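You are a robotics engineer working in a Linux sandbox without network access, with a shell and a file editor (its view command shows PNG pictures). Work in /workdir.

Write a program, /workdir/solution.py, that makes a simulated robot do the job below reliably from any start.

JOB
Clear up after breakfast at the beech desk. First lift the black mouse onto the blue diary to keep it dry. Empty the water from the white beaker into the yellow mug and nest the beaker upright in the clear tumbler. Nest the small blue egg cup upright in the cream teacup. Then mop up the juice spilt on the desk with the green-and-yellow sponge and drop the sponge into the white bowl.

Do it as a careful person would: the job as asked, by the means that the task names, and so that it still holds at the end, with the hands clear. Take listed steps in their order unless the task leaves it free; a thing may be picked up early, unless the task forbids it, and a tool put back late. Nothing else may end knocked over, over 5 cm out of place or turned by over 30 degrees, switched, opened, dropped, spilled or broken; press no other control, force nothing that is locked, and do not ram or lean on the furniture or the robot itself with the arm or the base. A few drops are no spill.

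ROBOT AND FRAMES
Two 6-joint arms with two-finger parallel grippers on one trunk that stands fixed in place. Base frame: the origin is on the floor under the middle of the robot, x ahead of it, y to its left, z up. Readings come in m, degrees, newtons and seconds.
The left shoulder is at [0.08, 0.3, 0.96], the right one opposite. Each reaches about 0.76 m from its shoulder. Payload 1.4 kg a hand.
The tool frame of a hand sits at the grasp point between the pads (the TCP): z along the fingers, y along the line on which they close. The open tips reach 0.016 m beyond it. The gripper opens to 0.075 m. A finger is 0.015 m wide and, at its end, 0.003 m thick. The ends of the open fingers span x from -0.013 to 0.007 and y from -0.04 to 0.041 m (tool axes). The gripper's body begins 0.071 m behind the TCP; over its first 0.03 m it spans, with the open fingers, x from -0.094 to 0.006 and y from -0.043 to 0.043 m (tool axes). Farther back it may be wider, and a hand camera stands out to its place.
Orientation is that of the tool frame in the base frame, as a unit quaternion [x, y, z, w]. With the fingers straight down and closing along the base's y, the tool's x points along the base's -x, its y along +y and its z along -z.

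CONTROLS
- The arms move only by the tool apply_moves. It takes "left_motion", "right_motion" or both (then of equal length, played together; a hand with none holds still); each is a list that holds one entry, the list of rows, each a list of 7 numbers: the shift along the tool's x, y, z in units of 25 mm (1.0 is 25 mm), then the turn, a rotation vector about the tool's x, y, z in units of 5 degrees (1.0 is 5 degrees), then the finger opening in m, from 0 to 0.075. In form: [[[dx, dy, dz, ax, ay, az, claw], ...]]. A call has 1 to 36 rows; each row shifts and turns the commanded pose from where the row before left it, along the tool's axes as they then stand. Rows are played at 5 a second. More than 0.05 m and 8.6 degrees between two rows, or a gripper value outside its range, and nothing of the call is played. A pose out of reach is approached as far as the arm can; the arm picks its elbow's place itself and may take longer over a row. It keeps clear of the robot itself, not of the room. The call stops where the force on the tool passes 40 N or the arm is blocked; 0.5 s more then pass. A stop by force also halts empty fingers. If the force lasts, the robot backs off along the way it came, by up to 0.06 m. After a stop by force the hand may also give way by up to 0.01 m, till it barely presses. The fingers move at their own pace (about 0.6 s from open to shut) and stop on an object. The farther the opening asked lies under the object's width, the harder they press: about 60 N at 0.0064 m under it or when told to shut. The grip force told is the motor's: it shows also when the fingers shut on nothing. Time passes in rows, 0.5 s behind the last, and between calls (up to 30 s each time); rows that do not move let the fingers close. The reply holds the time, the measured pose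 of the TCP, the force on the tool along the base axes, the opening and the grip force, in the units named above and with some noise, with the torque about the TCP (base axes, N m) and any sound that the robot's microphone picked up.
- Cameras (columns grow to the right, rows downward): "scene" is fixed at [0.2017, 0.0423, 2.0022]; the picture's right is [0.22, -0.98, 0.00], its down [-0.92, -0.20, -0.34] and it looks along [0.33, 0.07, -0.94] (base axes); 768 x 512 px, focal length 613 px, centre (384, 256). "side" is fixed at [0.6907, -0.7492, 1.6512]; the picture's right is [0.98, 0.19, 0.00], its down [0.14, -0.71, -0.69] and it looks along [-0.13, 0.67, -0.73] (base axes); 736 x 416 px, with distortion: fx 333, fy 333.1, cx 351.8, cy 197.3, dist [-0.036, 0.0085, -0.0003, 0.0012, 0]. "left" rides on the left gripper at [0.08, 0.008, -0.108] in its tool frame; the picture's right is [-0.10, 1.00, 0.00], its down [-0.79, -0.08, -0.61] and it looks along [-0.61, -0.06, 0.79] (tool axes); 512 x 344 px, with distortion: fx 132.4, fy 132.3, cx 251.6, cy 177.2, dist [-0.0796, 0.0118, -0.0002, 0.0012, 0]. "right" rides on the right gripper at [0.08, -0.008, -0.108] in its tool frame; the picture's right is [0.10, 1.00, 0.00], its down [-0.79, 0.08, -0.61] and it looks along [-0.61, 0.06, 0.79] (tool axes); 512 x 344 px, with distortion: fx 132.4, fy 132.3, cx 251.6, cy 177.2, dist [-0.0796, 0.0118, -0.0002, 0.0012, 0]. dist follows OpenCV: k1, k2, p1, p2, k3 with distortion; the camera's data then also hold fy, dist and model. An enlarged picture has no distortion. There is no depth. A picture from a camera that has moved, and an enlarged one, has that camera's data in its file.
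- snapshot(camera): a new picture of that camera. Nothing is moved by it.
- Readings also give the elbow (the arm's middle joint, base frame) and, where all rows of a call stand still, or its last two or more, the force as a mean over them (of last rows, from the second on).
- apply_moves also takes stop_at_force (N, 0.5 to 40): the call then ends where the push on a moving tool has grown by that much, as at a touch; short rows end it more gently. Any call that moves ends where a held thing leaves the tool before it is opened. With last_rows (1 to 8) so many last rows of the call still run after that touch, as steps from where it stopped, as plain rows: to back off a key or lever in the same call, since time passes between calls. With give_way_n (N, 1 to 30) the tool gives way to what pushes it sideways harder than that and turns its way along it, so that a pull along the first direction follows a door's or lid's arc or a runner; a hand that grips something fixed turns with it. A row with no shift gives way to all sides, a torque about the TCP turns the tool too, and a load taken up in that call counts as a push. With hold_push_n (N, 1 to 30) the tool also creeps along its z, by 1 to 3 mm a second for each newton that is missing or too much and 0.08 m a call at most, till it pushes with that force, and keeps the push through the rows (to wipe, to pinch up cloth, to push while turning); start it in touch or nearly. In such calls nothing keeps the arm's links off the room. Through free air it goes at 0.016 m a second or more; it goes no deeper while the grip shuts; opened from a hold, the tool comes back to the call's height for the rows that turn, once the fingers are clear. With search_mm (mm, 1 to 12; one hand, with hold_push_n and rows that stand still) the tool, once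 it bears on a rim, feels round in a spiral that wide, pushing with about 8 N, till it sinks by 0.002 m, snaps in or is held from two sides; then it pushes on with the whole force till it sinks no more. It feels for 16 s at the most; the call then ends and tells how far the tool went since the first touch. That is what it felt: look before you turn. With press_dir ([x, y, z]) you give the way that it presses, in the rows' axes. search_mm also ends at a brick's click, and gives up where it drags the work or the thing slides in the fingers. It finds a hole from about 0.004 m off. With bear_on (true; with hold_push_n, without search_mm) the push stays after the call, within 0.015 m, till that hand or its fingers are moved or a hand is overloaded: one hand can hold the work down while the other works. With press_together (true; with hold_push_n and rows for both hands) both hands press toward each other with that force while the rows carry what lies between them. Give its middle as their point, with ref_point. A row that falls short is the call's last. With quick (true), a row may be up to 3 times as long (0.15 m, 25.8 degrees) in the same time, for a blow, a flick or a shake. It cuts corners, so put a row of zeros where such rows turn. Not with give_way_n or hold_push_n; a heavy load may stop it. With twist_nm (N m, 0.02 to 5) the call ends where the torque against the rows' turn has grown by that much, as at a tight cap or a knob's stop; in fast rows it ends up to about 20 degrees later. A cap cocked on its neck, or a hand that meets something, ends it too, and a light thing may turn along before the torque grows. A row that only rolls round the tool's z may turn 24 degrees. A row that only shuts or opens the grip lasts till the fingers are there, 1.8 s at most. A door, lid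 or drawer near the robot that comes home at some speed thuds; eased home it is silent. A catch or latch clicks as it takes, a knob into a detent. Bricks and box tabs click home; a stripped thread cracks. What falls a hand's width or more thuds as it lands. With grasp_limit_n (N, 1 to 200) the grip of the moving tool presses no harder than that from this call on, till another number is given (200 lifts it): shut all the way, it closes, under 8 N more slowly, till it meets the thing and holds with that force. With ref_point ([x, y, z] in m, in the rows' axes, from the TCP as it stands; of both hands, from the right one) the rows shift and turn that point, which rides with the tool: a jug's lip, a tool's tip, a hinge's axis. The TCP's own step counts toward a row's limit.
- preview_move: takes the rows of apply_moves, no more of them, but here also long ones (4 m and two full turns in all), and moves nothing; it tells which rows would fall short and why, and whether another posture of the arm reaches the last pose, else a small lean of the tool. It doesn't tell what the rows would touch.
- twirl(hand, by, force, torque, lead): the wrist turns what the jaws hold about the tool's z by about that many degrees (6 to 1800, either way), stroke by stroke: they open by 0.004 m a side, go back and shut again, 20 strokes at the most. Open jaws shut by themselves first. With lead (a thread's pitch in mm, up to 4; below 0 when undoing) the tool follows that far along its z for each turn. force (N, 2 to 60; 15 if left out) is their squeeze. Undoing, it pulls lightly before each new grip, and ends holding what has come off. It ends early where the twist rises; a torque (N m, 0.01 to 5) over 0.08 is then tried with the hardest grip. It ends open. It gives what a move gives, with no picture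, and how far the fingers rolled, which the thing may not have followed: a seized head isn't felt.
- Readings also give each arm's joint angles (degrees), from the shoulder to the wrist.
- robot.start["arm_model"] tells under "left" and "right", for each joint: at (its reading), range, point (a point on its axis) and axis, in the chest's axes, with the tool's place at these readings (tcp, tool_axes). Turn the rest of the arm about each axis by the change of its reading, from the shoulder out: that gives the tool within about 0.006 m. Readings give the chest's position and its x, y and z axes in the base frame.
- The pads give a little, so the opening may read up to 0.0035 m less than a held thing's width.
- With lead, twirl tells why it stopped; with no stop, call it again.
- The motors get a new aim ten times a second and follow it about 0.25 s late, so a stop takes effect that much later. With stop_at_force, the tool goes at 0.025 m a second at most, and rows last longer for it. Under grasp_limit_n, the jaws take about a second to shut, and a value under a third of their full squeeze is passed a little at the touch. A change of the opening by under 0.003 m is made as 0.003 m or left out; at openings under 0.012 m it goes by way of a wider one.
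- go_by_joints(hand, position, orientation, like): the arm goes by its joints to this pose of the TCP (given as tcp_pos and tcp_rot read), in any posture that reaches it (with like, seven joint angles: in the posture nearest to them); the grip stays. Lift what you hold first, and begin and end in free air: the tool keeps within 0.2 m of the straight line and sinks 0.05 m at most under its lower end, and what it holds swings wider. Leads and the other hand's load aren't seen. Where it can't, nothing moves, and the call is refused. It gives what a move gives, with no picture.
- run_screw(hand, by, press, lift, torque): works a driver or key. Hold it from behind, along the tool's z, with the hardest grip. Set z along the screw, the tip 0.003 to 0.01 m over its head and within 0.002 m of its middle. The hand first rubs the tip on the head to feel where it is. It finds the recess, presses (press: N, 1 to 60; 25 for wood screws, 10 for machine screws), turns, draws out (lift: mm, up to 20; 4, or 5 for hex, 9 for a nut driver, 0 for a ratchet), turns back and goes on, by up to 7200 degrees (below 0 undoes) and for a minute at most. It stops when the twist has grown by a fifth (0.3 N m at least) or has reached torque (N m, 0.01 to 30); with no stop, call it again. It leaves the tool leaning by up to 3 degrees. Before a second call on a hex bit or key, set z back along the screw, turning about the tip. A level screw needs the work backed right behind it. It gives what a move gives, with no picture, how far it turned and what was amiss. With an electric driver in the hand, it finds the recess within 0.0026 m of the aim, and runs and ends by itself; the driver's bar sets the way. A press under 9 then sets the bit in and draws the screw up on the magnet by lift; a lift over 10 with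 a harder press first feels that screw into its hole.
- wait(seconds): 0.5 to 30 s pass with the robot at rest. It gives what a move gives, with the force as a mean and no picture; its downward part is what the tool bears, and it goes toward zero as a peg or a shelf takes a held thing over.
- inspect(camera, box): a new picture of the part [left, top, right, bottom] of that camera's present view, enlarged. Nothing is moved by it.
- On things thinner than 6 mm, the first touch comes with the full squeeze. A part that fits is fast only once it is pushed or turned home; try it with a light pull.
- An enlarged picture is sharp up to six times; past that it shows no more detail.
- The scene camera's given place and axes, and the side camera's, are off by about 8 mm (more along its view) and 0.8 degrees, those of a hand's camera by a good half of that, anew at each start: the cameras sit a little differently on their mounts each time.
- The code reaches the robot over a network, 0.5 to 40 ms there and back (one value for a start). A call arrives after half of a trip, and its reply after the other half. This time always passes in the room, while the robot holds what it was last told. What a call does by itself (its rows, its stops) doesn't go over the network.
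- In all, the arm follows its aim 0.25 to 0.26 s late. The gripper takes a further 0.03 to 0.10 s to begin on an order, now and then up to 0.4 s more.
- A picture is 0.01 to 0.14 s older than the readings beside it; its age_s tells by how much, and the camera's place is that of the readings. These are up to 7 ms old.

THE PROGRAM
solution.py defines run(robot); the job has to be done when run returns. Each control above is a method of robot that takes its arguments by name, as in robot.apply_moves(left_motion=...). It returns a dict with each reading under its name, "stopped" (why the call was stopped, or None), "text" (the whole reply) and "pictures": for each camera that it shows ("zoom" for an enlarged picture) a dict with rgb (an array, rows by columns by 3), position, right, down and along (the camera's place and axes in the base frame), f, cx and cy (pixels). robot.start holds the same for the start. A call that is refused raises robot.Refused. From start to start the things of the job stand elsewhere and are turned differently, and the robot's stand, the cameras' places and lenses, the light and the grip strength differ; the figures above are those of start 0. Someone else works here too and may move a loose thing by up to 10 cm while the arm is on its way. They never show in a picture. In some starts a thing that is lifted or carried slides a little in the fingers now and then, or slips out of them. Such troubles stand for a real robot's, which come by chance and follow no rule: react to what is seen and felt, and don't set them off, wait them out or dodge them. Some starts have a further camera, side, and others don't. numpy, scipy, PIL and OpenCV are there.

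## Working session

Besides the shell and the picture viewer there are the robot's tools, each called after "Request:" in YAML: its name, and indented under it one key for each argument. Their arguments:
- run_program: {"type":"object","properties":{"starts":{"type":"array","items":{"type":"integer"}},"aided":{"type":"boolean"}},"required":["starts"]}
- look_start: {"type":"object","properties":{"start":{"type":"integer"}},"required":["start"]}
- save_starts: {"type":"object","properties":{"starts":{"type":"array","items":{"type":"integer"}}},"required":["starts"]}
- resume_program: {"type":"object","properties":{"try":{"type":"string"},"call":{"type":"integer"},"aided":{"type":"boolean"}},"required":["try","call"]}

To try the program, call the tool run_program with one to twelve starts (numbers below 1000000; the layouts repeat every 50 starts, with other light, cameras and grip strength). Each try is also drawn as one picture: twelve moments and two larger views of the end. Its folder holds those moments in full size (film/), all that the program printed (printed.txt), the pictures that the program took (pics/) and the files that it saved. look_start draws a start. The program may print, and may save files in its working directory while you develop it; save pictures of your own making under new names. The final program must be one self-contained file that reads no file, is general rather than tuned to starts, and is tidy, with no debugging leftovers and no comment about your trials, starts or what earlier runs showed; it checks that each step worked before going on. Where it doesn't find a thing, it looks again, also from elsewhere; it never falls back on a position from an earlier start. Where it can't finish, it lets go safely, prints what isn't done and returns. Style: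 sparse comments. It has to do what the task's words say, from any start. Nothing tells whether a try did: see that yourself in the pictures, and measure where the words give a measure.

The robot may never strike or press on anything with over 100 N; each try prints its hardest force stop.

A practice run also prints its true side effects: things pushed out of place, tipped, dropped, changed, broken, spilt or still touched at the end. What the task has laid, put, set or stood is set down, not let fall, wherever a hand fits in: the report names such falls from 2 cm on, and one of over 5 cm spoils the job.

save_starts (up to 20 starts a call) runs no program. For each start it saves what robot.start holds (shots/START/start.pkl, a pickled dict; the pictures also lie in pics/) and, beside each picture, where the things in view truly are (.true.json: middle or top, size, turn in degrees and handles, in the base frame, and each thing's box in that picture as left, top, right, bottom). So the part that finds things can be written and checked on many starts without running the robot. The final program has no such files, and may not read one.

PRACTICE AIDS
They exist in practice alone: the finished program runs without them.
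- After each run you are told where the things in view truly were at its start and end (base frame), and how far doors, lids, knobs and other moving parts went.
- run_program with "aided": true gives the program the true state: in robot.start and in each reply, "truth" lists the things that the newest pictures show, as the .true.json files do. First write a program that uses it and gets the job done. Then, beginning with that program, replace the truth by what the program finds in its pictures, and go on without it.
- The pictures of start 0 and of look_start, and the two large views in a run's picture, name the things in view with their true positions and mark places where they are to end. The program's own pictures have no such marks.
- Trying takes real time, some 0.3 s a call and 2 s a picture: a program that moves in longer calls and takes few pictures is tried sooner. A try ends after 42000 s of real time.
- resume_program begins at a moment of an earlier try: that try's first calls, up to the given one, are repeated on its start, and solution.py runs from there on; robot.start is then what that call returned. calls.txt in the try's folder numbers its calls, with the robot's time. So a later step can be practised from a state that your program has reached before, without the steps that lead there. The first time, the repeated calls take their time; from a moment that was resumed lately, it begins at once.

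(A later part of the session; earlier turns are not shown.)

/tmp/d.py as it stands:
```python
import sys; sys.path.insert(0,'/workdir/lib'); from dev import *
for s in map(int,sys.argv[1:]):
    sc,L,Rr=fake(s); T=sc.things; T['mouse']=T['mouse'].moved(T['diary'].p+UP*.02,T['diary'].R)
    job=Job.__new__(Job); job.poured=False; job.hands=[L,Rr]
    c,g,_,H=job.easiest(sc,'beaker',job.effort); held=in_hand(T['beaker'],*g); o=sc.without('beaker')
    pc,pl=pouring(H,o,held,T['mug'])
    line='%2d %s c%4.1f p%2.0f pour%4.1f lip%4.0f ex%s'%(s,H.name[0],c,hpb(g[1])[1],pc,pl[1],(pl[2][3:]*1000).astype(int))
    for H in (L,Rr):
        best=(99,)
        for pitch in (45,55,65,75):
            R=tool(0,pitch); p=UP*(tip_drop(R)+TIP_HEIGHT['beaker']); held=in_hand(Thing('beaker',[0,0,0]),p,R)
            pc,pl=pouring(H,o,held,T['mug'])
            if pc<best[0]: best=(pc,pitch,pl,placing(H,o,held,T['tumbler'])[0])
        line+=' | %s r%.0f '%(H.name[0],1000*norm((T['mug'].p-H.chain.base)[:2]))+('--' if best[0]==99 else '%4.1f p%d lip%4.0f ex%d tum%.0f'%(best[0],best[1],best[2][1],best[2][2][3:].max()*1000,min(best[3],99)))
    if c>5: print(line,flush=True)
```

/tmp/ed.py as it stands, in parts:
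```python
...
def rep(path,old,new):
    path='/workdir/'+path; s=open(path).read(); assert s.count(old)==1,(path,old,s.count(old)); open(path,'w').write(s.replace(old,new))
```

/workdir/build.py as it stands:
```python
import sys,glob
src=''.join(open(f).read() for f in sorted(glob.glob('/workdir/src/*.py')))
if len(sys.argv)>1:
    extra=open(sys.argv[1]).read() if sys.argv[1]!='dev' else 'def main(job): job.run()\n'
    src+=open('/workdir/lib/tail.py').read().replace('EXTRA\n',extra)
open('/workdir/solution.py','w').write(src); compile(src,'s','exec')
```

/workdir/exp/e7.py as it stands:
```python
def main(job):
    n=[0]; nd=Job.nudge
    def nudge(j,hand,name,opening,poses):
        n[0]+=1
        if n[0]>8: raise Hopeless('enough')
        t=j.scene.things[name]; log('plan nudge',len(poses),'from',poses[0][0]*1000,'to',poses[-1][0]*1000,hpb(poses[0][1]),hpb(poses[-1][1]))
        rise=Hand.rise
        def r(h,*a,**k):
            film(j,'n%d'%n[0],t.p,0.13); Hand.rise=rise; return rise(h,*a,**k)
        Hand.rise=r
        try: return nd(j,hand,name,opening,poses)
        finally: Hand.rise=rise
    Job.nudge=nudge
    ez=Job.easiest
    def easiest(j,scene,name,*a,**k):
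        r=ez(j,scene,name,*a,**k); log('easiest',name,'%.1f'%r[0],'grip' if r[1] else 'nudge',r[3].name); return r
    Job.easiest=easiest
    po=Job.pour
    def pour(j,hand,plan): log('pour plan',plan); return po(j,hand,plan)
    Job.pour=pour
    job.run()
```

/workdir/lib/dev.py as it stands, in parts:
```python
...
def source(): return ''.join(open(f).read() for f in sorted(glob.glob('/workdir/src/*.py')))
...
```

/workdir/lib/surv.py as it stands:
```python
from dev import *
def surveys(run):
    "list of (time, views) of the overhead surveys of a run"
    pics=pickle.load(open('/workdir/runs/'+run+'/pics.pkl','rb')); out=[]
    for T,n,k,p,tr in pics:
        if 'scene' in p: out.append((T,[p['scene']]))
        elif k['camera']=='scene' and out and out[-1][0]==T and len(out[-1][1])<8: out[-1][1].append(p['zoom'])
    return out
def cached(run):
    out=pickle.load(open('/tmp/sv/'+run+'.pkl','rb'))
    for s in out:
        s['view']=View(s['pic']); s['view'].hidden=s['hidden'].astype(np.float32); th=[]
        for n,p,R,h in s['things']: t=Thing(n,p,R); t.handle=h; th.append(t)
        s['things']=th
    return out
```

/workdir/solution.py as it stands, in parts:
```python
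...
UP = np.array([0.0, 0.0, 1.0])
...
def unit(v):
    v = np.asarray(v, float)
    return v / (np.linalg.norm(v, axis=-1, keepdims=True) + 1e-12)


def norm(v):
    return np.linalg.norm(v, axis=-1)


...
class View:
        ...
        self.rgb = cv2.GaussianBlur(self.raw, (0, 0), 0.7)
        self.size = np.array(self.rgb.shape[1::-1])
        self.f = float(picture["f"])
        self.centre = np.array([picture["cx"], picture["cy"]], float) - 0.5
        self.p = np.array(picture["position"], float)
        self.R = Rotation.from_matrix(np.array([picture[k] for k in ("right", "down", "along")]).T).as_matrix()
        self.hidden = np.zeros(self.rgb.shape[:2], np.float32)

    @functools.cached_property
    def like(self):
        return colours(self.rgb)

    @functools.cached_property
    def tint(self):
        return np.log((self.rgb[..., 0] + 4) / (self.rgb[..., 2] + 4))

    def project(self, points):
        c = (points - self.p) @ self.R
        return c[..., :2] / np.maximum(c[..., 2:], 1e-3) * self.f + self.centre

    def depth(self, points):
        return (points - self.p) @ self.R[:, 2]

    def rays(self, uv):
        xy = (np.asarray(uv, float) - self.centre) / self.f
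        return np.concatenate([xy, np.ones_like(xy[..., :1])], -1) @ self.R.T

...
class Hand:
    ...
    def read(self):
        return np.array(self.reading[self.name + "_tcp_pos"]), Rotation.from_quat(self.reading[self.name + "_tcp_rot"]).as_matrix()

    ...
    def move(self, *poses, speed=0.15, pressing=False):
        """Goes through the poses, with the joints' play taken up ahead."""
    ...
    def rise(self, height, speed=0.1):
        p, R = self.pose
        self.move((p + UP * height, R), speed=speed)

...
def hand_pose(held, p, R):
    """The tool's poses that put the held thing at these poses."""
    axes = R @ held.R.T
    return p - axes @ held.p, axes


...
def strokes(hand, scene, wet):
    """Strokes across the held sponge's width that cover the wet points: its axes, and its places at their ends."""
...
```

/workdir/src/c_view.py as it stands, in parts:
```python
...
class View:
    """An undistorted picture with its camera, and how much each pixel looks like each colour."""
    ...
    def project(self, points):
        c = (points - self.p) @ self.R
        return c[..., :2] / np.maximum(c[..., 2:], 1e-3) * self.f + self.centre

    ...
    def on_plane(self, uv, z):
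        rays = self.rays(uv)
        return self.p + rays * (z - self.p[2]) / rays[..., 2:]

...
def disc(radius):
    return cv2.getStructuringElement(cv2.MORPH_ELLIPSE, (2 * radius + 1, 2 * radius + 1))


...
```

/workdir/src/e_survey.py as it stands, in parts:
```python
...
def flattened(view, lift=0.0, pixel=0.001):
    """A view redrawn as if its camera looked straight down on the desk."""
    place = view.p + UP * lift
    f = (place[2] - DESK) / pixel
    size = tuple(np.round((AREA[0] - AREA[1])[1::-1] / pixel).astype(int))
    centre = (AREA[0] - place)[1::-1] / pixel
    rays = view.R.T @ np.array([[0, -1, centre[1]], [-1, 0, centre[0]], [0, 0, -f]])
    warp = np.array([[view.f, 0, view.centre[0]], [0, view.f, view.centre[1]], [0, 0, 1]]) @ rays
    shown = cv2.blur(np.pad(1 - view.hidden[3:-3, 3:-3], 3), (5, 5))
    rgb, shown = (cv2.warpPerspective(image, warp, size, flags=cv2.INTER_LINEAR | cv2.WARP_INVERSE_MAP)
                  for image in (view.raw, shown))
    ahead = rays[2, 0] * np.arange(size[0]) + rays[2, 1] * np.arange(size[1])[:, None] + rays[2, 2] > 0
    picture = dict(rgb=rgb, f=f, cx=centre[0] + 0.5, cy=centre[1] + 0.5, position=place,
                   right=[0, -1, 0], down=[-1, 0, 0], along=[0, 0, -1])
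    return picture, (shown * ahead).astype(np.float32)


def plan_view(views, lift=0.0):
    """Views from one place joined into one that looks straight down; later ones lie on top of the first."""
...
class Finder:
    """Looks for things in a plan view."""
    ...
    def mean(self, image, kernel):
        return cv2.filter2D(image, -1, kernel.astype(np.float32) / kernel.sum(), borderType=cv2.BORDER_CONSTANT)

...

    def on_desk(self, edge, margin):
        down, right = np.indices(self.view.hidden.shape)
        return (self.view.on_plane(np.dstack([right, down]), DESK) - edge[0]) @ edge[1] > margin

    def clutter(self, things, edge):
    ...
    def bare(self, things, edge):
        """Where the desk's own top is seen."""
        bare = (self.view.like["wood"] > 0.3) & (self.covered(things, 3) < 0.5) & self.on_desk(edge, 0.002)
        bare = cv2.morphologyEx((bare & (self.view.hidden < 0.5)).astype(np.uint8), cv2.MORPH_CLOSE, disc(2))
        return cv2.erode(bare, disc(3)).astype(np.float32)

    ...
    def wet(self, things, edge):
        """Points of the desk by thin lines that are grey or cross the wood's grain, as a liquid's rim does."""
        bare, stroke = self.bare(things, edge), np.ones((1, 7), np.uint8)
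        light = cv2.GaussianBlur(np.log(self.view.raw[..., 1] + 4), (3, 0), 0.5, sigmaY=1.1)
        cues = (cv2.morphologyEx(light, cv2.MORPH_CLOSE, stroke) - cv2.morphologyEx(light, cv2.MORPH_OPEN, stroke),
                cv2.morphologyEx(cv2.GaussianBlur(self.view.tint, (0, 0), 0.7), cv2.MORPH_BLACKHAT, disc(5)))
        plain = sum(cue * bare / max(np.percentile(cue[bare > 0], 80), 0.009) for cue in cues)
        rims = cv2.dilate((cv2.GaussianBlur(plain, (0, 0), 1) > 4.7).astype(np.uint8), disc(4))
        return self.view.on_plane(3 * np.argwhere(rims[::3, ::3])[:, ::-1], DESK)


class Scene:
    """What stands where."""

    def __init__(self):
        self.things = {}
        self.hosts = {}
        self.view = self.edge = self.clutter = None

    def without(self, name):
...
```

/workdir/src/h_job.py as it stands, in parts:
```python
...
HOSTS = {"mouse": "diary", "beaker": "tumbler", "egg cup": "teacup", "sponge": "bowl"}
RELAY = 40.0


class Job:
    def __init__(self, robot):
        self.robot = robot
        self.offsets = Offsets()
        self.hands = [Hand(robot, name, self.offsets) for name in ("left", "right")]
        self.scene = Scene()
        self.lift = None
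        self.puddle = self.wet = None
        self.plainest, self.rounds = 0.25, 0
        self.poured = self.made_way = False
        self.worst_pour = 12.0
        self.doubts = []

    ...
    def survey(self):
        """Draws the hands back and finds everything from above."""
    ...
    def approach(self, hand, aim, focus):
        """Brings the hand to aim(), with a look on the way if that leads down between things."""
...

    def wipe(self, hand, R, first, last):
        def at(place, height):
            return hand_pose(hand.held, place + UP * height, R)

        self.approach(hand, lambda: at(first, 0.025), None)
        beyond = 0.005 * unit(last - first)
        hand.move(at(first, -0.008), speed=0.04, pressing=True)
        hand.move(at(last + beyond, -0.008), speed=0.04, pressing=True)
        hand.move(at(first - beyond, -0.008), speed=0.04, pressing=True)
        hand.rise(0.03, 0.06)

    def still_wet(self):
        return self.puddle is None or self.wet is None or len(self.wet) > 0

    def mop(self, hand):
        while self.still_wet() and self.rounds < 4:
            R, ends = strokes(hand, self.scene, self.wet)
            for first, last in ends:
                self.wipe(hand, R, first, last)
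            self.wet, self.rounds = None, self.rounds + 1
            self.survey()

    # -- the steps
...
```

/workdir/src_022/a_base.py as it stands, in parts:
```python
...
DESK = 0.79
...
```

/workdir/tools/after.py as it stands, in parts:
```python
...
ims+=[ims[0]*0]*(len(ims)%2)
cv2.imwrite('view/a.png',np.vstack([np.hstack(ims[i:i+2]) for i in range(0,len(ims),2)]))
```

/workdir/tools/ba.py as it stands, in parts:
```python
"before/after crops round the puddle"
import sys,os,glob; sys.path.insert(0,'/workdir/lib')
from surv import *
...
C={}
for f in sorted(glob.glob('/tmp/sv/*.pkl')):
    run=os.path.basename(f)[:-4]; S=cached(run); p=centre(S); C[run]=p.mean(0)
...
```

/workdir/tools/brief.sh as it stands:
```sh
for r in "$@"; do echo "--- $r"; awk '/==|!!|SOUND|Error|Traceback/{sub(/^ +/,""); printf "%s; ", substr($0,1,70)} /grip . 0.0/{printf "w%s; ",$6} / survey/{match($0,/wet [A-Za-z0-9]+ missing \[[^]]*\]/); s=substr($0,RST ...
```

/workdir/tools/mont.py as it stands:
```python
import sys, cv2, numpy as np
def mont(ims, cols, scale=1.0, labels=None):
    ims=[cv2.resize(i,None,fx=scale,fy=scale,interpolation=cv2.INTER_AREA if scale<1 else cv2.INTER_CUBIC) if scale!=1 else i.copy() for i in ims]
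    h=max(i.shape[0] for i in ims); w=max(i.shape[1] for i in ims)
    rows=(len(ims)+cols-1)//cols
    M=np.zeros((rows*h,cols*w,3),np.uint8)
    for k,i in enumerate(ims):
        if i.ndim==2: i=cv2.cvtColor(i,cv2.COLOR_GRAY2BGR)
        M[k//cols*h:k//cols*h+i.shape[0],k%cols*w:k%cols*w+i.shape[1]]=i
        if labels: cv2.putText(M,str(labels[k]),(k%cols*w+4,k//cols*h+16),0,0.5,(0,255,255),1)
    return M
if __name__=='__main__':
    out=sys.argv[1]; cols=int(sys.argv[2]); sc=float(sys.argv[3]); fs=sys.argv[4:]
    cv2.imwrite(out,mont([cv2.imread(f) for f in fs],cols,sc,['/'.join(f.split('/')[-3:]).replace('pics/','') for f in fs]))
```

```bash
cd /workdir; export OMP_NUM_THREADS=1; python3 build.py; sh tools/brief.sh runs/024_start* | cut -c1-420
```

```text
--- runs/024_start133
[s001 wet 933]
24.6 grasp right mouse; w64.5; 37.9 put right diary; [s012 wet 933]
53.4 grasp left beaker; w61.9; 71.4 pour left ; 108.4 put left tumbler; [s026 wet 933]
128.0 grasp right egg cup; w47.1; 143.1 put right teacup; [s036 wet 933]
162.1 grasp left sponge; w35.6; 180.6 mop left ; 180.6 wipe left ; 199.8 wipe left ; [s045 wet 0 missing ['sponge']]
214.7 put left bowl; [s049 wet 0]
--- runs/024_start35
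[s001 wet 869]
22.6 nudge right mouse; [s007 wet 869]
46.8 grasp right mouse; w64.4; 62.7 put right diary; [s016 wet 869]
78.6 grasp left beaker; 86.0 !! Trouble the beaker is not where it was; [s018 wet 845]
89.2 grasp left beaker; w62.1; 105.5 pour left ; 140.5 put left tumbler; [s032 wet 845]
158.3 grasp right egg cup; w47.9; 173.9 put right teacup; [s042 wet 845]
193.8 nudge left sponge; [s046 wet 845]
231.1 grasp left sponge; w35.0; 248.7 mop left ; 248.7 wipe left ; 263.4 wipe left ; [s054 wet 0 missing ['sponge']]
277.8 put left bowl; [s058 wet 0]
--- runs/024_start37
[s001 wet 829]
23.0 nudge right mouse; [s007 wet 829]
44.3 grasp right mouse; w65.0; 61.1 put right diary; [s016 wet 829]
77.2 grasp right beaker; w62.9; 95.5 pour right ; 125.4 put right tumbler; [s030 wet 829]
143.0 grasp right egg cup; w47.8; 158.7 put right teacup; [s040 wet 845]
175.6 nudge left sponge; [s044 wet 845]
198.6 grasp left sponge; w39.5; 217.6 mop left ; 217.6 wipe left ; 236.7 wipe left ; [s053 wet 5 missing ['sponge']]
252.5 wipe left ; [s056 wet 0 missing ['sponge']]
271.1 put left bowl; [s060 wet 0]
--- runs/024_start38
[s001 wet 845]
25.2 grasp right mouse; w65.1; 37.5 put right diary; [s012 wet 845]
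52.3 grasp left beaker; w63.3; 69.7 pour left ; 102.8 put left tumbler; [s025 wet 845]
119.4 grasp right egg cup; w47.4; 136.8 put right teacup; [s035 wet 845]
155.9 grasp left sponge; w34.4; 174.5 mop left ; 174.5 wipe left ; 194.1 wipe left ; [s044 wet 0 missing ['sponge']]
208.6 put left bowl; [s048 wet 0]
--- runs/024_start55
[s001 wet 777]
23.3 grasp right mouse; w64.8; 37.3 put right diary; [s012 wet 777]
52.8 grasp left beaker; w63.2; 69.8 pour left ; 102.4 put left tumbler; [s026 wet 777]
120.1 grasp right egg cup; w47.6; 135.7 put right teacup; [s037 wet 757]
155.7 grasp left sponge; w36.0; 176.2 mop left ; 176.2 wipe left ; 195.0 wipe left ; [s046 wet 0 missing ['sponge']]
209.0 put left bowl; [s050 wet 0]
--- runs/024_start59
[s001 wet 845]
23.8 nudge right mouse; [s007 wet 845]
44.6 grasp right mouse; w64.8; 60.8 put right diary; [s016 wet 845]
77.0 grasp right beaker; w62.8; 94.0 pour right ; 127.8 put right tumbler; [s029 wet 845]
144.0 grasp right egg cup; w47.7; 160.2 put right teacup; [s039 wet 845]
178.8 grasp left sponge; w40.9; 196.8 mop left ; 196.8 wipe left ; 215.1 wipe left ; [s048 wet 0 missing ['sponge']]
230.4 put left bowl; [s052 wet 0]
--- runs/024_start62
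[s001 wet 845]
24.7 grasp right mouse; w64.7; 37.4 put right diary; [s012 wet 845]
52.7 grasp left beaker; w63.2; 71.8 pour left ; 74.9 !! Trouble the left hand was stopped: stopped in row 6 (left hand; [s017 wet 845]
80.0 grasp left beaker; w62.0; 98.2 pour left ; 125.0 put left tumbler; [s032 wet 845]
144.0 grasp right egg cup; 151.1 !! Trouble the egg cup is not where it was; [s035 wet 861]
153.6 grasp right egg cup; w48.0; 170.2 put right teacup; [s045 wet 861]
189.0 grasp left sponge; w33.5; 207.9 mop left ; 207.9 wipe left ; 227.6 wipe left ; [s054 wet 7 missing ['sponge']]
242.6 wipe left ; [s057 wet 0 missing ['sponge']]
261.0 put left bowl; [s061 wet 0]
--- runs/024_start86
[s001 wet 877]
24.0 grasp right mouse; w65.0; 36.8 put right diary; [s012 wet 885]
52.2 grasp left beaker; w63.2; 69.2 pour left ; 102.0 put left tumbler; [s026 wet 885]
119.9 grasp right egg cup; w46.8; 134.9 put right teacup; [s036 wet 885]
153.2 grasp left sponge; w35.9; 171.2 mop left ; 171.2 wipe left ; 190.3 wipe left ; [s045 wet 0 missing ['sponge']]
205.5 put left bowl; [s049 wet 0]
```

```bash
cd /workdir; export OMP_NUM_THREADS=1; cat > tools/ends.py <<'E'
"end state of runs from their pics/ folder (works for plain builds): plan view of the last survey + first/last crop of the puddle"
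import sys,json,glob,os; sys.path.insert(0,'/workdir/lib')
from dev import *
def load(j):
    d=json.load(open(j)); d['rgb']=cv2.imread(j[:-4]+'png')[...,::-1]; return d
def surveys(run):
    out=[]
    for j in sorted(glob.glob(run+'/pics/*.json'),key=lambda f:int(os.path.basename(f).split('_')[0])):
        if 'true' in j or os.path.basename(j).startswith('000'): continue
        d=json.load(open(j))
        if j.endswith('_scene.json'): out.append([j])
        elif j.endswith('_zoom.json') and out and d['position'][2]>1.8 and d['along'][2]<-.85: out[-1].append(j)
    return out
def enh(im):
    m=np.median(im.reshape(-1,3),0); return np.clip(128+np.log((im+4)/(m+4))*420,0,255).astype(np.uint8)[...,::-1].copy()
rows=[]
start=lambda run:json.load(open(run+'/pics/000_scene.json'))
for run in sys.argv[1:]:
    S=surveys(run); cam=start(run); full=lambda j:{**cam,**load(j)}
    V=lambda s:[View(full(j)) for j in s]
    tiles=lambda vs:[v for v in vs if v.f<vs[0].f*3.2]
    a=plan_view(tiles(V(S[0]))); b=plan_view(tiles(V(S[-1])))
    close=[v for s in S[-3:] for vs in [V(s)] for v in vs if v.f>vs[0].f*5.8][-1]; close.raw=cv2.GaussianBlur(close.raw,(0,0),1.2)
    c=close.on_plane(close.size/2,DESK); u=np.round(a.project(c)).astype(int); h=100; cut=lambda v:np.pad(v.raw,((h,h),(h,h),(0,0)))[u[1]:u[1]+2*h,u[0]:u[0]+2*h]
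    top=cv2.resize(np.clip(b.raw[150:450,130:1480]*1.35,0,255).astype(np.uint8)[...,::-1],(900,200),interpolation=cv2.INTER_AREA)
    im=np.hstack([top,enh(cut(a)),enh(cut(plan_view([close]))),enh(cut(b))]); cv2.putText(im,run[5:],(3,15),0,0.55,(0,255,255),2); rows.append(im)
cv2.imwrite('view/a.png',np.vstack(rows))
E
python3 tools/ends.py runs/024_start*
```

```text
(no output)
```

View /workdir/view/a.png

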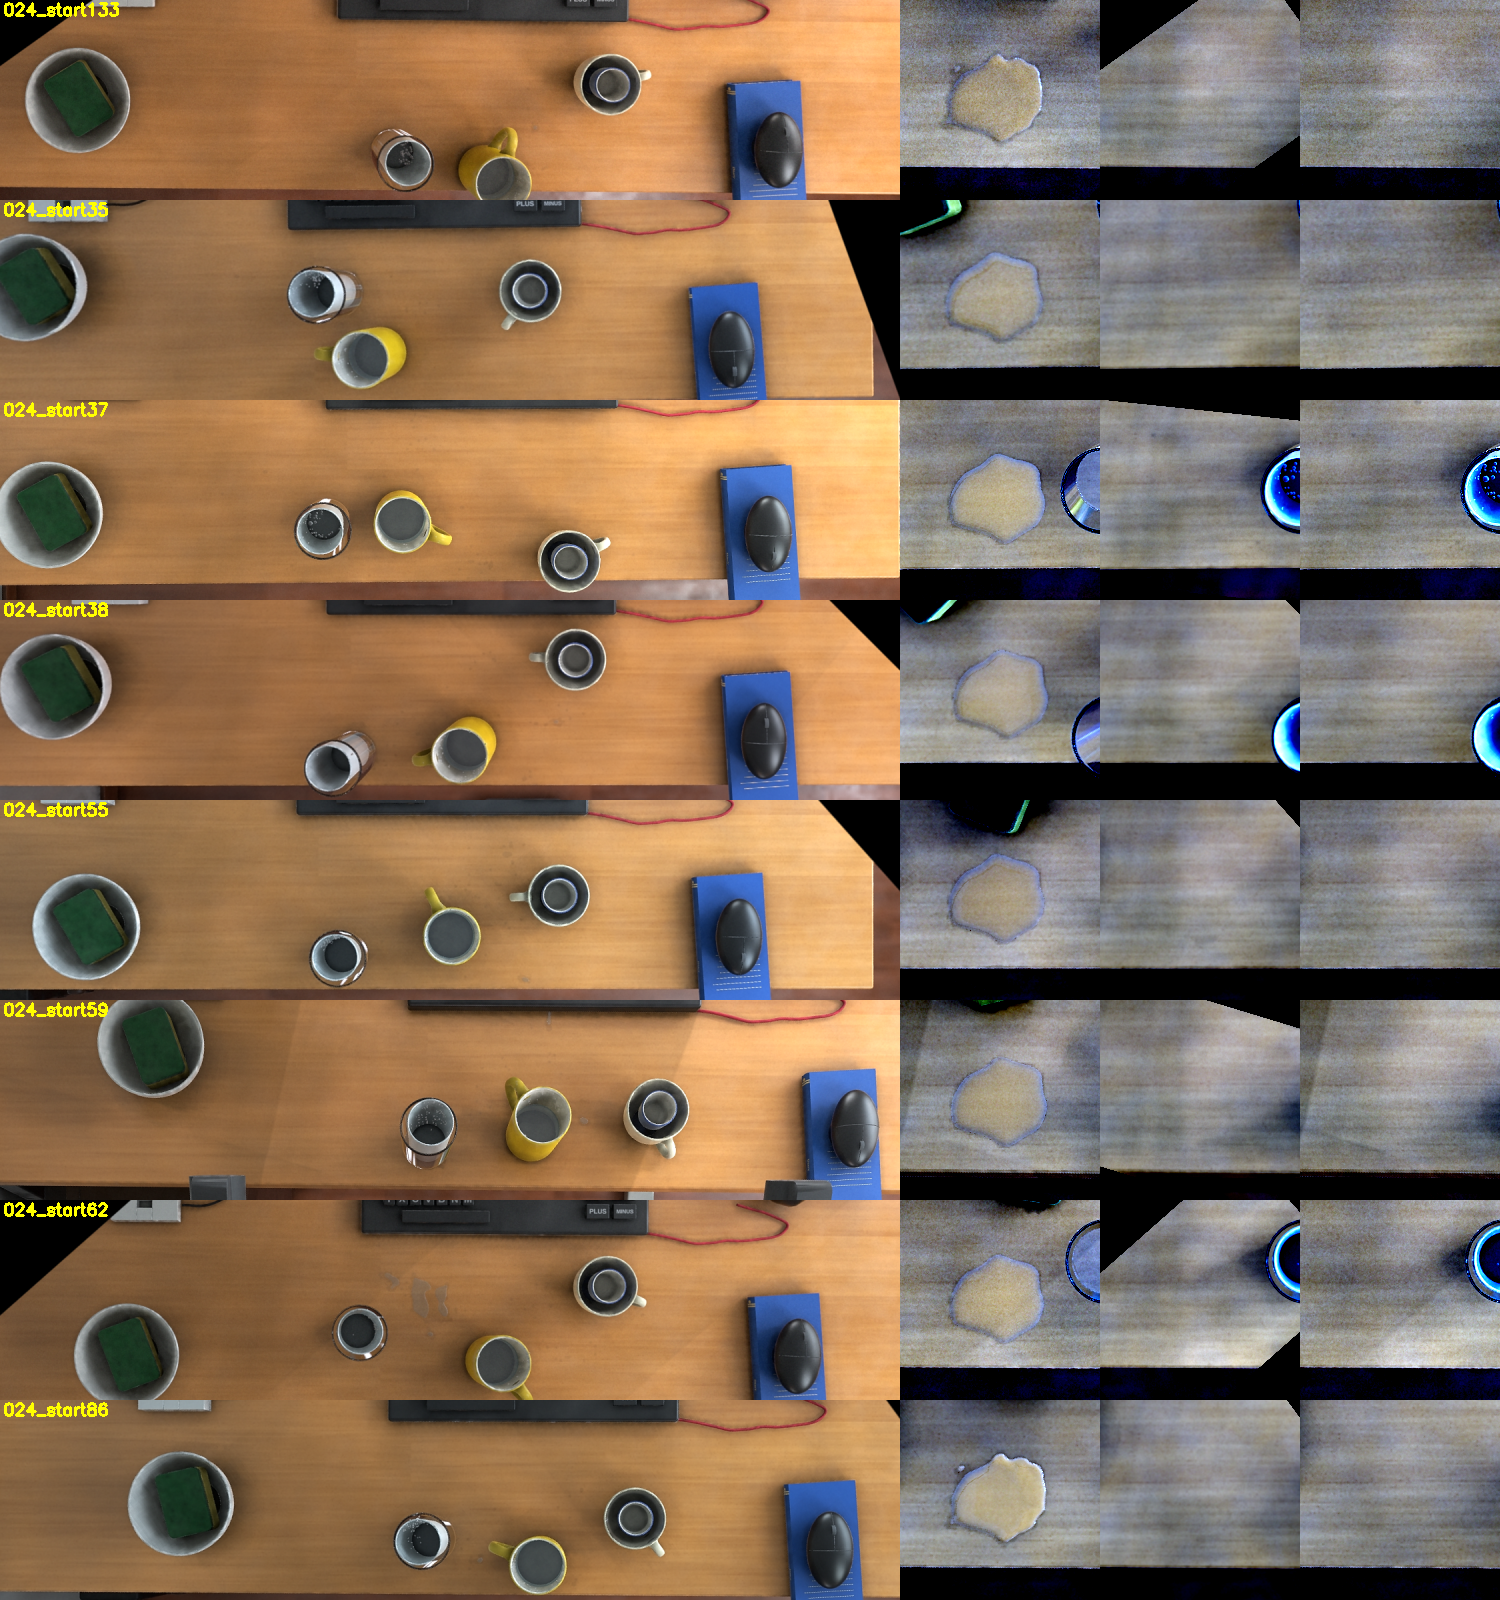

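```bash
cd /workdir; awk '$1>=60 && $1<=100' runs/024_start62/log.txt | cut -c1-260; echo; awk '$1>=78 && $1<=90' runs/024_start35/log.txt | cut -c1-300
```

```text
  64.6   move l 3 [552.5  71.8 927.6] [-10.7  60.    0. ] err [-2.9 -0.6 -5.4] 0.7 F [-4.8  3.   0.8]
  64.6 look013 l d[ 4.3 -1.9 -4.5] r[ 0.1  0.1 -0. ] f[-1.1 -0.1] bea:0.87/84 mug:0.87/75 spo:0.37/73
  65.9   move l 1 [551.3  71.8 904.6] [-10.7  60.   -0. ] err [ 0.3 -2.  -1. ] 0.3 F [0.  0.5 2.3]
  65.9 look014 l d[ 0.6 -0.1 -0.1] r[ 0.   0.1 -0.2] f[-0.2 -0.1] bea:0.83/80 mug:0.92/90 spo:0.51/70
  67.6   move l 1 [551.1  71.7 872.6] [-10.7  60.   -0. ] err [ 0.5 -1.7 -0.5] 0.2 F [1.2 0.5 3.3]
  67.6 look015 l d[ 0.3 -0.3  0.4] r[ 0.1 -0.1 -0. ] f[-0.5  0.3] bea:0.85/63 mug:0.98/81 spo:0.57/65
  70.1   grip l 0.0 -> 63.2 F 39.7
  71.8   move l 1 [552.5  70.7 903.6] [-10.7  60.2   0. ] err [ -4.2   2.3 -14.1] 2.7 F [ 0.6 -0.1 -4.4]
  71.8 look016 l d[-1.   0.2 -2.2] r[-0.1  0.1 -0. ] held[-4.9  0.1 82.9][0.  0.2 0. ] w63.2 bea:0.99/61 mug:0.97/89 spo:0.47/61
  71.8 pour plan (np.float64(240.0), np.float64(-45.0), array([0., 0., 0., 0., 0., 0., 0., 0.]))
  71.8 == pour left 
  74.9 !! Trouble the left hand was stopped: stopped in row 6 (left hand): the held thing left the tool; the commanded pose is now the measured one
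  74.9   move l 2 [550.9  49.1 990. ] [-75.   60.5   0. ] err [  1.3  20.6 -16.4] 64.3 F [-1.9  1.9 -1. ]
  77.3   grip l 75.0 -> 74.9 F 0.1
  80.0   move l 3 [300. 300. 960.] [-0. 15.  0.] err [-0.2  1.3 -0. ] 0.3 F [ 5.4 -1.3  1.8]
  80.0 survey017 ['mouse'] wet 845 missing [] dia(503,-474,4) bow(519,508) tea(619,-186) mug(510,-29) tum(553,173) bea(552,97) egg(512,-317) mou(512,-467,15) spo(659,244,172)
  80.0 easiest beaker 6.7 grip left
  80.0 == grasp left beaker
  89.7   move l 3 [551.6 104.3 927.6] [-85.4  60.   -0. ] err [ 1.4  0.6 -0.6] 0.4 F [-11.4   1.1  -2.5]
  89.7 look018 l d[2.4 1.1 0.5] r[ 0.5 -0.   0.6] f[0.6 1.9] bea:0.60/84 mug:0.69/16 tum:0.75/75
  91.2   move l 1 [552.2 106.2 904.6] [-85.4  60.    0. ] err [ 0.8  1.8 -2.5] 0.6 F [ 1.8 -0.2  1. ]
  91.2 look019 l d[-1.7  1.5  1.2] r[-0.7  0.4 -0.7] f[-2.7 -1. ] bea:0.66/76
  92.5   move l 1 [549.5 105.2 904.6] [-85.4  60.    0. ] err [-1.5 -1.2 -0.7] 0.6 F [ 7.2  0.5 -0.5]
  92.5 look020 l d[-0.5  1.3 -0.6] r[-0.1  0.1 -0.2] f[-1.1 -1.5] bea:0.64/78
  94.1   move l 1 [548.4 103.7 872.6] [-85.4  60.    0. ] err [-0.8 -2.   3.8] 0.5 F [1.5 0.2 2.4]
  94.1 look021 l d[ 0.2  0.3 -0.4] r[ 0.2 -0.1  0.2] f[-0.  -1.6] bea:0.71/63
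  96.4   grip l 0.0 -> 62.0 F 39.2
  98.2   move l 1 [548.8 102.6 906.5] [-85.3  60.    0.7] err [-4.6 -0.9 -9.2] 1.5 F [-1.7 -0.3 -3.7]
  98.2 look022 l d[ 0.1 -0.7  0.3] r[ 0.1 -0.1  0.1] held[-6.7  1.  88.3][ 0.1  0.  -0.2] w62.0 bea:0.60/64 bea:0.56/65
  98.2 pour plan (np.float64(240.0), np.float64(-45.0), array([0., 0., 0., 0., 0., 0., 0., 0.]))
  98.2 == pour left 

  78.6   move r 3 [ 300. -300.  960.] [-0. 15.  0.] err [ 1.5 -1.   5.6] 1.2 F [ 5.1 -1.3  0.9]
  78.6 survey016 ['mouse'] wet 869 missing [] dia(519,-379,5) bow(621,612) tea(616,-94) mug(487,46) tum(612,195) bea(585,58) egg(483,-105) mou(532,-379,0) spo(631,453,22)
  78.6 easiest beaker 5.7 grip left
  78.6 == grasp left beaker
  86.0   move l 3 [577.9  60.4 928.5] [-17.7  55.    0. ] err [-0.4  0.4 -1.3] 0.5 F [-8.2  3.8 -0.8]
  86.0 !! Trouble the beaker is not where it was
  86.0 look017 l d[-0.4 -0.3  0. ] r[ 0.3 -0.  -0.3] f[0. 0.] mug:0.58/33 bea:0.43/40 tea:0.45/20
  89.2   move l 3 [300. 300. 960.] [-0. 15.  0.] err [-0.1 -0.2  1.5] 0.7 F [ 2.4 -1.   2. ]
  89.2 survey018 ['mouse'] wet 845 missing [] dia(519,-379,5) bow(621,612) tea(616,-94) mug(524,134) tum(612,195) bea(585,58) egg(483,-105) mou(532,-379,0) spo(631,453,22)
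  89.2 easiest beaker 5.3 grip left
  89.2 == grasp left beaker
```

```bash
cd /workdir; export OMP_NUM_THREADS=1; (python3 tools/cache_surveys.py runs/024_start133 runs/024_start35 runs/024_start37 runs/024_start38 & python3 tools/cache_surveys.py runs/024_start55 runs/024_start59 runs/024_start62 runs/024_start86; wait); cat > /tmp/t6.py <<'E'
import sys,os,glob; sys.path.insert(0,'/workdir/lib')
from surv import *
ims=[]
for fn in sorted(glob.glob('/tmp/sv/*.pkl')):
    run=os.path.basename(fn)[:-4]; s=[s for s in cached(run) if s['after']][0]; f=Finder(s['view']); v=f.view
    w=f.wet(s['things'],s['edge']); w=w[(w[:,0]<0.72)&(np.abs(w[:,1])<0.5)]
    m=np.zeros(v.hidden.shape,np.uint8); u=np.round(v.project(w)).astype(int); m[u[:,1],u[:,0]]=1
    n,lab=cv2.connectedComponents(cv2.dilate(m,disc(3))); sizes=np.bincount(lab[m>0],minlength=n); o=[]
    for k in np.argsort(-sizes)[:5]:
        if sizes[k]>=22:
            c=u[lab[u[:,1],u[:,0]]==k].mean(0).astype(int); o.append('%d(%.2f,%.2f)'%(sizes[k],*v.on_plane(c,DESK)[:2]))
            im=v.raw[c[1]-45:c[1]+45,c[0]-45:c[0]+45]; md=np.median(im.reshape(-1,3),0); im=np.clip(128+np.log((im+4)/(md+4))*300,0,255).astype(np.uint8)[...,::-1]
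            im=cv2.resize(im,(135,135),interpolation=cv2.INTER_CUBIC); cv2.putText(im,'%s:%d'%(run[9:],sizes[k]),(2,12),0,0.45,(0,255,255),1); ims.append((sizes[k],im))
    print(run,len(w),' '.join(o),flush=True)
ims=[im for _,im in sorted(ims,key=lambda a:-a[0])][:72]; ims+=[ims[0]*0]*(-len(ims)%12)
cv2.imwrite('view/a.png',np.vstack([np.hstack(ims[i:i+12]) for i in range(0,len(ims),12)]))
E
python3 /tmp/t6.py
```

```text
017_start1 0 
017_start10 552 210(0.70,-0.03) 91(0.65,-0.38) 68(0.61,-0.03) 28(0.69,-0.18)
017_start17 0 
017_start2 31 31(0.59,0.25)
017_start23 87 48(0.53,-0.48) 30(0.68,0.10)
017_start39 78 42(0.66,0.01) 36(0.63,-0.19)
017_start4 68 31(0.62,0.04)
017_start7 80 30(0.58,0.08) 28(0.49,-0.07)
020_start0 250 106(0.50,-0.01) 74(0.58,-0.10)
020_start14 171 46(0.48,0.01) 24(0.49,-0.02)
020_start15 36 
020_start18 17 
020_start22 48 
020_start24 39 
020_start26 14 
020_start6 174 27(0.66,-0.02) 26(0.65,0.08) 25(0.59,-0.06)
021_start58 191 71(0.61,0.18)
021_start61 218 78(0.57,0.10) 74(0.53,-0.12) 37(0.49,-0.18)
021_start63 32 31(0.56,-0.15)
021_start66 113 56(0.62,0.02) 32(0.62,-0.13) 24(0.57,0.02)
021_start69 29 
021_start70 130 27(0.47,-0.16)
021_start71 64 55(0.62,0.09)
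021_start75 31 
022_start127 0 
022_start128 23 23(0.57,-0.04)
022_start129 44 
022_start130 36 25(0.61,-0.01)
022_start131 151 45(0.59,-0.06) 43(0.70,-0.08) 34(0.50,0.48)
022_start132 21 
022_start133 180 88(0.53,0.33) 85(0.54,0.36)
022_start134 17 
024_start133 60 35(0.52,0.02) 25(0.56,-0.10)
024_start35 5 
024_start37 5 
024_start38 91 27(0.57,-0.12)
024_start55 127 32(0.48,-0.08)
024_start59 150 87(0.47,-0.07) 40(0.57,-0.16) 23(0.71,-0.11)
024_start62 280 92(0.60,0.04) 72(0.63,0.12) 56(0.60,0.07) 28(0.55,0.06)
024_start86 135 45(0.51,-0.01)
```

View /workdir/view/a.png

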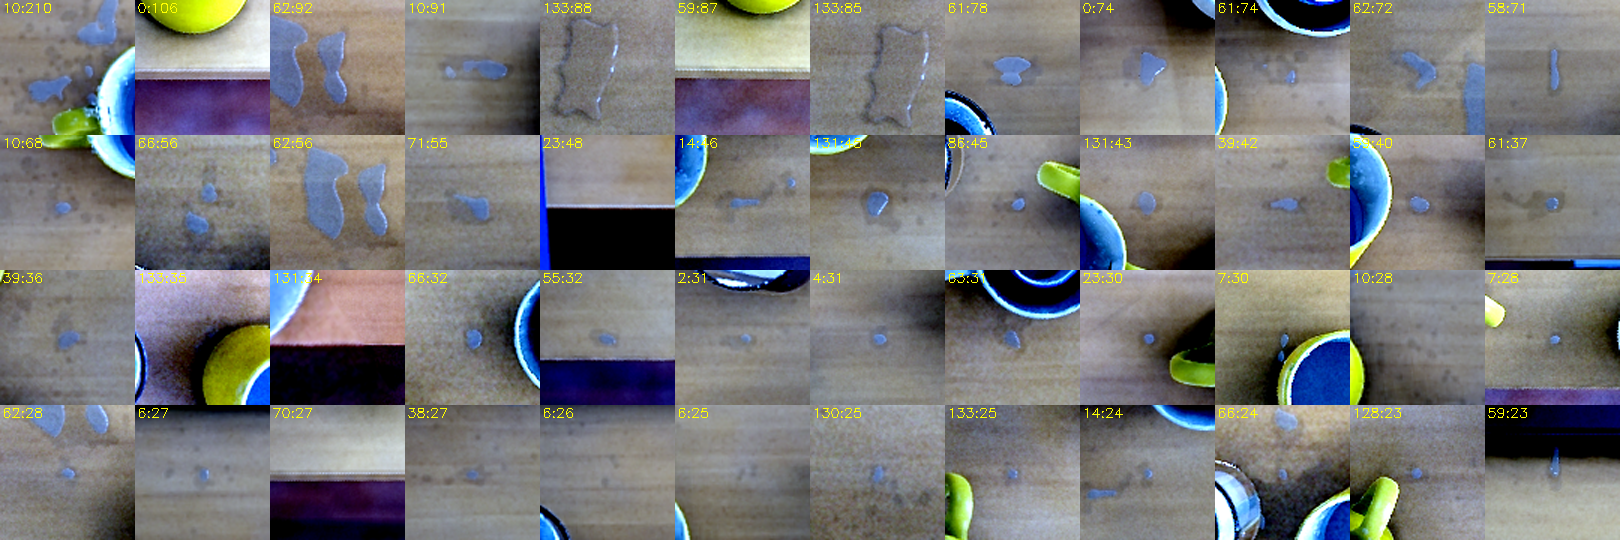

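```bash
cd /workdir; export OMP_NUM_THREADS=1; cat > /tmp/p.py <<'E'
import sys; sys.path.insert(0,'/workdir/lib')
from ed import *
rep('src/e_survey.py','''        return self.view.on_plane(3 * np.argwhere(rims[::3, ::3])[:, ::-1], DESK)
''','''        return self.desk_points(rims)

    def splash(self, things, edge):
        """Points of the largest group of grey patches, as water makes on the wood."""
        tint = cv2.GaussianBlur(self.view.tint, (0, 0), 1.0)
        grey = (cv2.morphologyEx(tint, cv2.MORPH_BLACKHAT, disc(20)) > 0.1) * self.bare(things, edge)
        grey = cv2.morphologyEx((grey * self.on_desk(edge, 0.015) * ~self.on_desk(edge, 0.24)).astype(np.uint8), cv2.MORPH_OPEN, disc(3))
        _, groups = cv2.connectedComponents(cv2.dilate(grey, disc(20)))
        return self.desk_points(grey * (groups == np.bincount(groups[grey > 0], minlength=1).argmax()))

    def desk_points(self, mask):
        return self.view.on_plane(3 * np.argwhere(mask[::3, ::3])[:, ::-1], DESK)
''')
E
python3 /tmp/p.py; cat > /tmp/t6.py <<'E'
import sys,os,glob,time; sys.path.insert(0,'/workdir/lib')
from surv import *
ims=[]
for fn in sorted(glob.glob('/tmp/sv/*.pkl')):
    run=os.path.basename(fn)[:-4]; s=[s for s in cached(run) if s['after']][0]; f=Finder(s['view']); v=f.view
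    t=time.process_time(); w=f.splash(s['things'],s['edge']); t=time.process_time()-t
    if len(w):
        c=np.round(v.project(w.mean(0))).astype(int); h=70; R=np.pad(v.raw,((h,h),(h,h),(0,0))); im=R[c[1]:c[1]+2*h,c[0]:c[0]+2*h]; md=np.median(im.reshape(-1,3),0); im=np.clip(128+np.log((im+4)/(md+4))*300,0,255).astype(np.uint8)[...,::-1].copy()
        for u in np.round(v.project(w)).astype(int)-c+h: cv2.circle(im,tuple(map(int,u)),0,(0,0,255))
        cv2.putText(im,'%s:%d'%(run[9:],len(w)),(2,12),0,0.45,(0,255,255),1); ims.append((len(w),im))
    print(run[9:],len(w),np.round(w.mean(0)[:2],2) if len(w) else '',end='; ',flush=True)
print(t)
ims=[im for _,im in sorted(ims,key=lambda a:-a[0])]; ims+=[ims[0]*0]*(-len(ims)%12)
cv2.imwrite('view/a.png',np.vstack([np.hstack(ims[i:i+12]) for i in range(0,len(ims),12)]))
E
python3 /tmp/t6.py
```

```text
1 13 [0.74 0.1 ]; 10 119 [ 0.71 -0.04]; 17 0 ; 2 4 [0.59 0.25]; 23 18 [ 0.75 -0.58]; 39 16 [ 0.63 -0.19]; 4 13 [ 0.59 -0.43]; 7 7 [ 0.49 -0.07]; 0 36 [ 0.58 -0.1 ]; 14 28 [ 0.5 -0.3]; 15 27 [ 0.54 -0.13]; 18 4 [ 0.56 -0.65]; 22 22 [ 0.57 -0.37]; 24 35 [ 0.55 -0.67]; 26 74 [ 0.57 -0.66]; 6 9 [ 0.68 -0.69]; 58 8 [0.6  0.18]; 61 39 [0.57 0.1 ]; 63 13 [ 0.56 -0.15]; 66 36 [0.61 0.02]; 69 0 ; 70 0 ; 71 29 [0.62 0.08]; 75 12 [ 0.54 -0.69]; 127 33 [ 0.49 -0.75]; 128 43 [ 0.53 -0.39]; 129 21 [ 0.5 -0.8]; 130 13 [ 0.61 -0.01]; 131 27 [ 0.59 -0.06]; 132 32 [ 0.69 -0.59]; 133 44 [ 0.51 -0.68]; 134 73 [ 0.56 -0.06]; 133 29 [ 0.68 -0.65]; 35 0 ; 37 11 [ 0.54 -0.36]; 38 5 [ 0.57 -0.12]; 55 0 ; 59 15 [ 0.57 -0.16]; 62 283 [0.61 0.07]; 86 9 [ 0.51 -0.01]; 0.27468375599999817
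```

View /workdir/view/a.png

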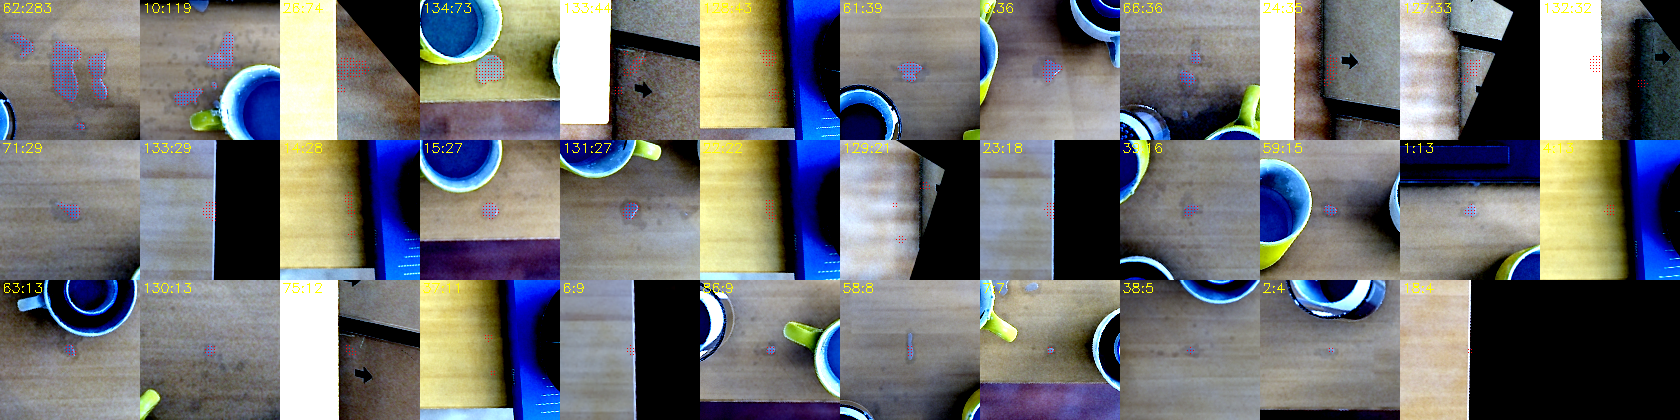

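```bash
cd /workdir; export OMP_NUM_THREADS=1; cat > /tmp/p.py <<'E'
import sys; sys.path.insert(0,'/workdir/lib')
from ed import *
s=open('src/e_survey.py').read()
a=s.index('    def splash(self'); b=s.index('class Scene:')
s=s[:a]+'''    def splash(self, things, edge, source):
        """Points of the largest group of grey patches, as water makes on the wood, near a source."""
        grey = cv2.morphologyEx(cv2.GaussianBlur(self.view.tint, (0, 0), 1.0), cv2.MORPH_BLACKHAT, disc(20)) > 0.1
        grey &= (self.bare(things, edge) > 0) & self.on_desk(edge, 0.015) & (norm(self.ground - source) < 0.25)
        grey = cv2.morphologyEx(grey.astype(np.uint8), cv2.MORPH_OPEN, disc(3))
        _, groups = cv2.connectedComponents(cv2.dilate(grey, disc(20)))
        return self.desk_points(grey * (groups == np.bincount(groups[grey > 0], minlength=1).argmax()))


'''+s[b:]
open('src/e_survey.py','w').write(s)
rep('src/e_survey.py','''    def on_desk(self, edge, margin):
        down, right = np.indices(self.view.hidden.shape)
        return (self.view.on_plane(np.dstack([right, down]), DESK) - edge[0]) @ edge[1] > margin
''','''    @functools.cached_property
    def ground(self):
        down, right = np.indices(self.view.hidden.shape)
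        return self.view.on_plane(np.dstack([right, down]), DESK)

    def on_desk(self, edge, margin):
        return (self.ground - edge[0]) @ edge[1] > margin

    def desk_points(self, mask):
        return self.ground[::3, ::3][mask[::3, ::3] > 0]
''')
rep('src/h_job.py','''        while self.still_wet() and self.rounds < 4:
            R, ends = strokes(hand, self.scene, self.wet)
            for first, last in ends:
                self.wipe(hand, R, first, last)
            self.wet, self.rounds = None, self.rounds + 1
            self.survey()
''','''        """Mops up the juice, and then any water that has splashed and is more than a few drops."""
        while self.still_wet() and self.rounds < 5:
            self.rounds += 1
            self.wipe(hand, self.wet)
            self.wet = None
            self.survey()
        while self.water_rounds < 2 and "mug" in self.scene.things:
            self.water_rounds += 1
            things = self.scene.things
            splash = Finder(self.scene.view).splash(list(things.values()), self.scene.edge, things["mug"].p)
            if len(splash) < FEW_DROPS:
                break
            self.wipe(hand, splash)
            self.survey()
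''')
s=open('src/h_job.py').read()
a=s.index('    def wipe(self'); b=s.index('    def still_wet(self')
s=s[:a]+'''    def wipe(self, hand, points):
        R, ends = strokes(hand, self.scene, points)

        def at(place, height):
            return hand_pose(hand.held, place + UP * height, R)

        for first, last in ends:
            self.approach(hand, functools.partial(at, first, 0.025), None)
            beyond = 0.005 * unit(last - first)
            for place in (first, last + beyond, first - beyond):
                hand.move(at(place, -0.008), speed=0.04, pressing=True)
            hand.rise(0.03, 0.06)

'''+s[b:]
open('src/h_job.py','w').write(s)
rep('src/h_job.py','''        self.plainest, self.rounds = 0.25, 0
''','''        self.plainest = 0.25
        self.rounds = self.water_rounds = 0
''')
rep('src/h_job.py','RELAY = 40.0\n','RELAY = 40.0\nFEW_DROPS = 60\n')
E
python3 /tmp/p.py; (echo "FEW_DROPS=4"; sed 's/^    job.run()/    st=strokes\n    def strokes2(h,sc,w):\n        r=st(h,sc,w); log("== strokes",len(w),w.mean(0)[:2]*1000,len(r[1])); return r\n    globals()["strokes"]=strokes2\n    job.run()/' exp/e7.py) > exp/e9.py; python3 build.py exp/e9.py; python3 -m pyflakes solution.py 2>&1 | head; python3 - <<'E'
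import sys,time; sys.path.insert(0,'/workdir/lib')
from surv import *
for run in ('024_start62','017_start10','022_start134','021_start61','020_start0','024_start35'):
    s=[s for s in cached(run) if s['after']][0]; T={t.name:t for t in s['things']}; w=Finder(s['view']).splash(s['things'],s['edge'],T['mug'].p); print(run,len(w),w.mean(0) if len(w) else '')
E
```

```text
python3.13: No module named pyflakes
024_start62 283 [0.605 0.073 0.79 ]
017_start10 119 [ 0.709 -0.035  0.79 ]
022_start134 73 [ 0.556 -0.062  0.79 ]
021_start61 39 [0.571 0.099 0.79 ]
020_start0 36 [ 0.578 -0.103  0.79 ]
024_start35 0 
```

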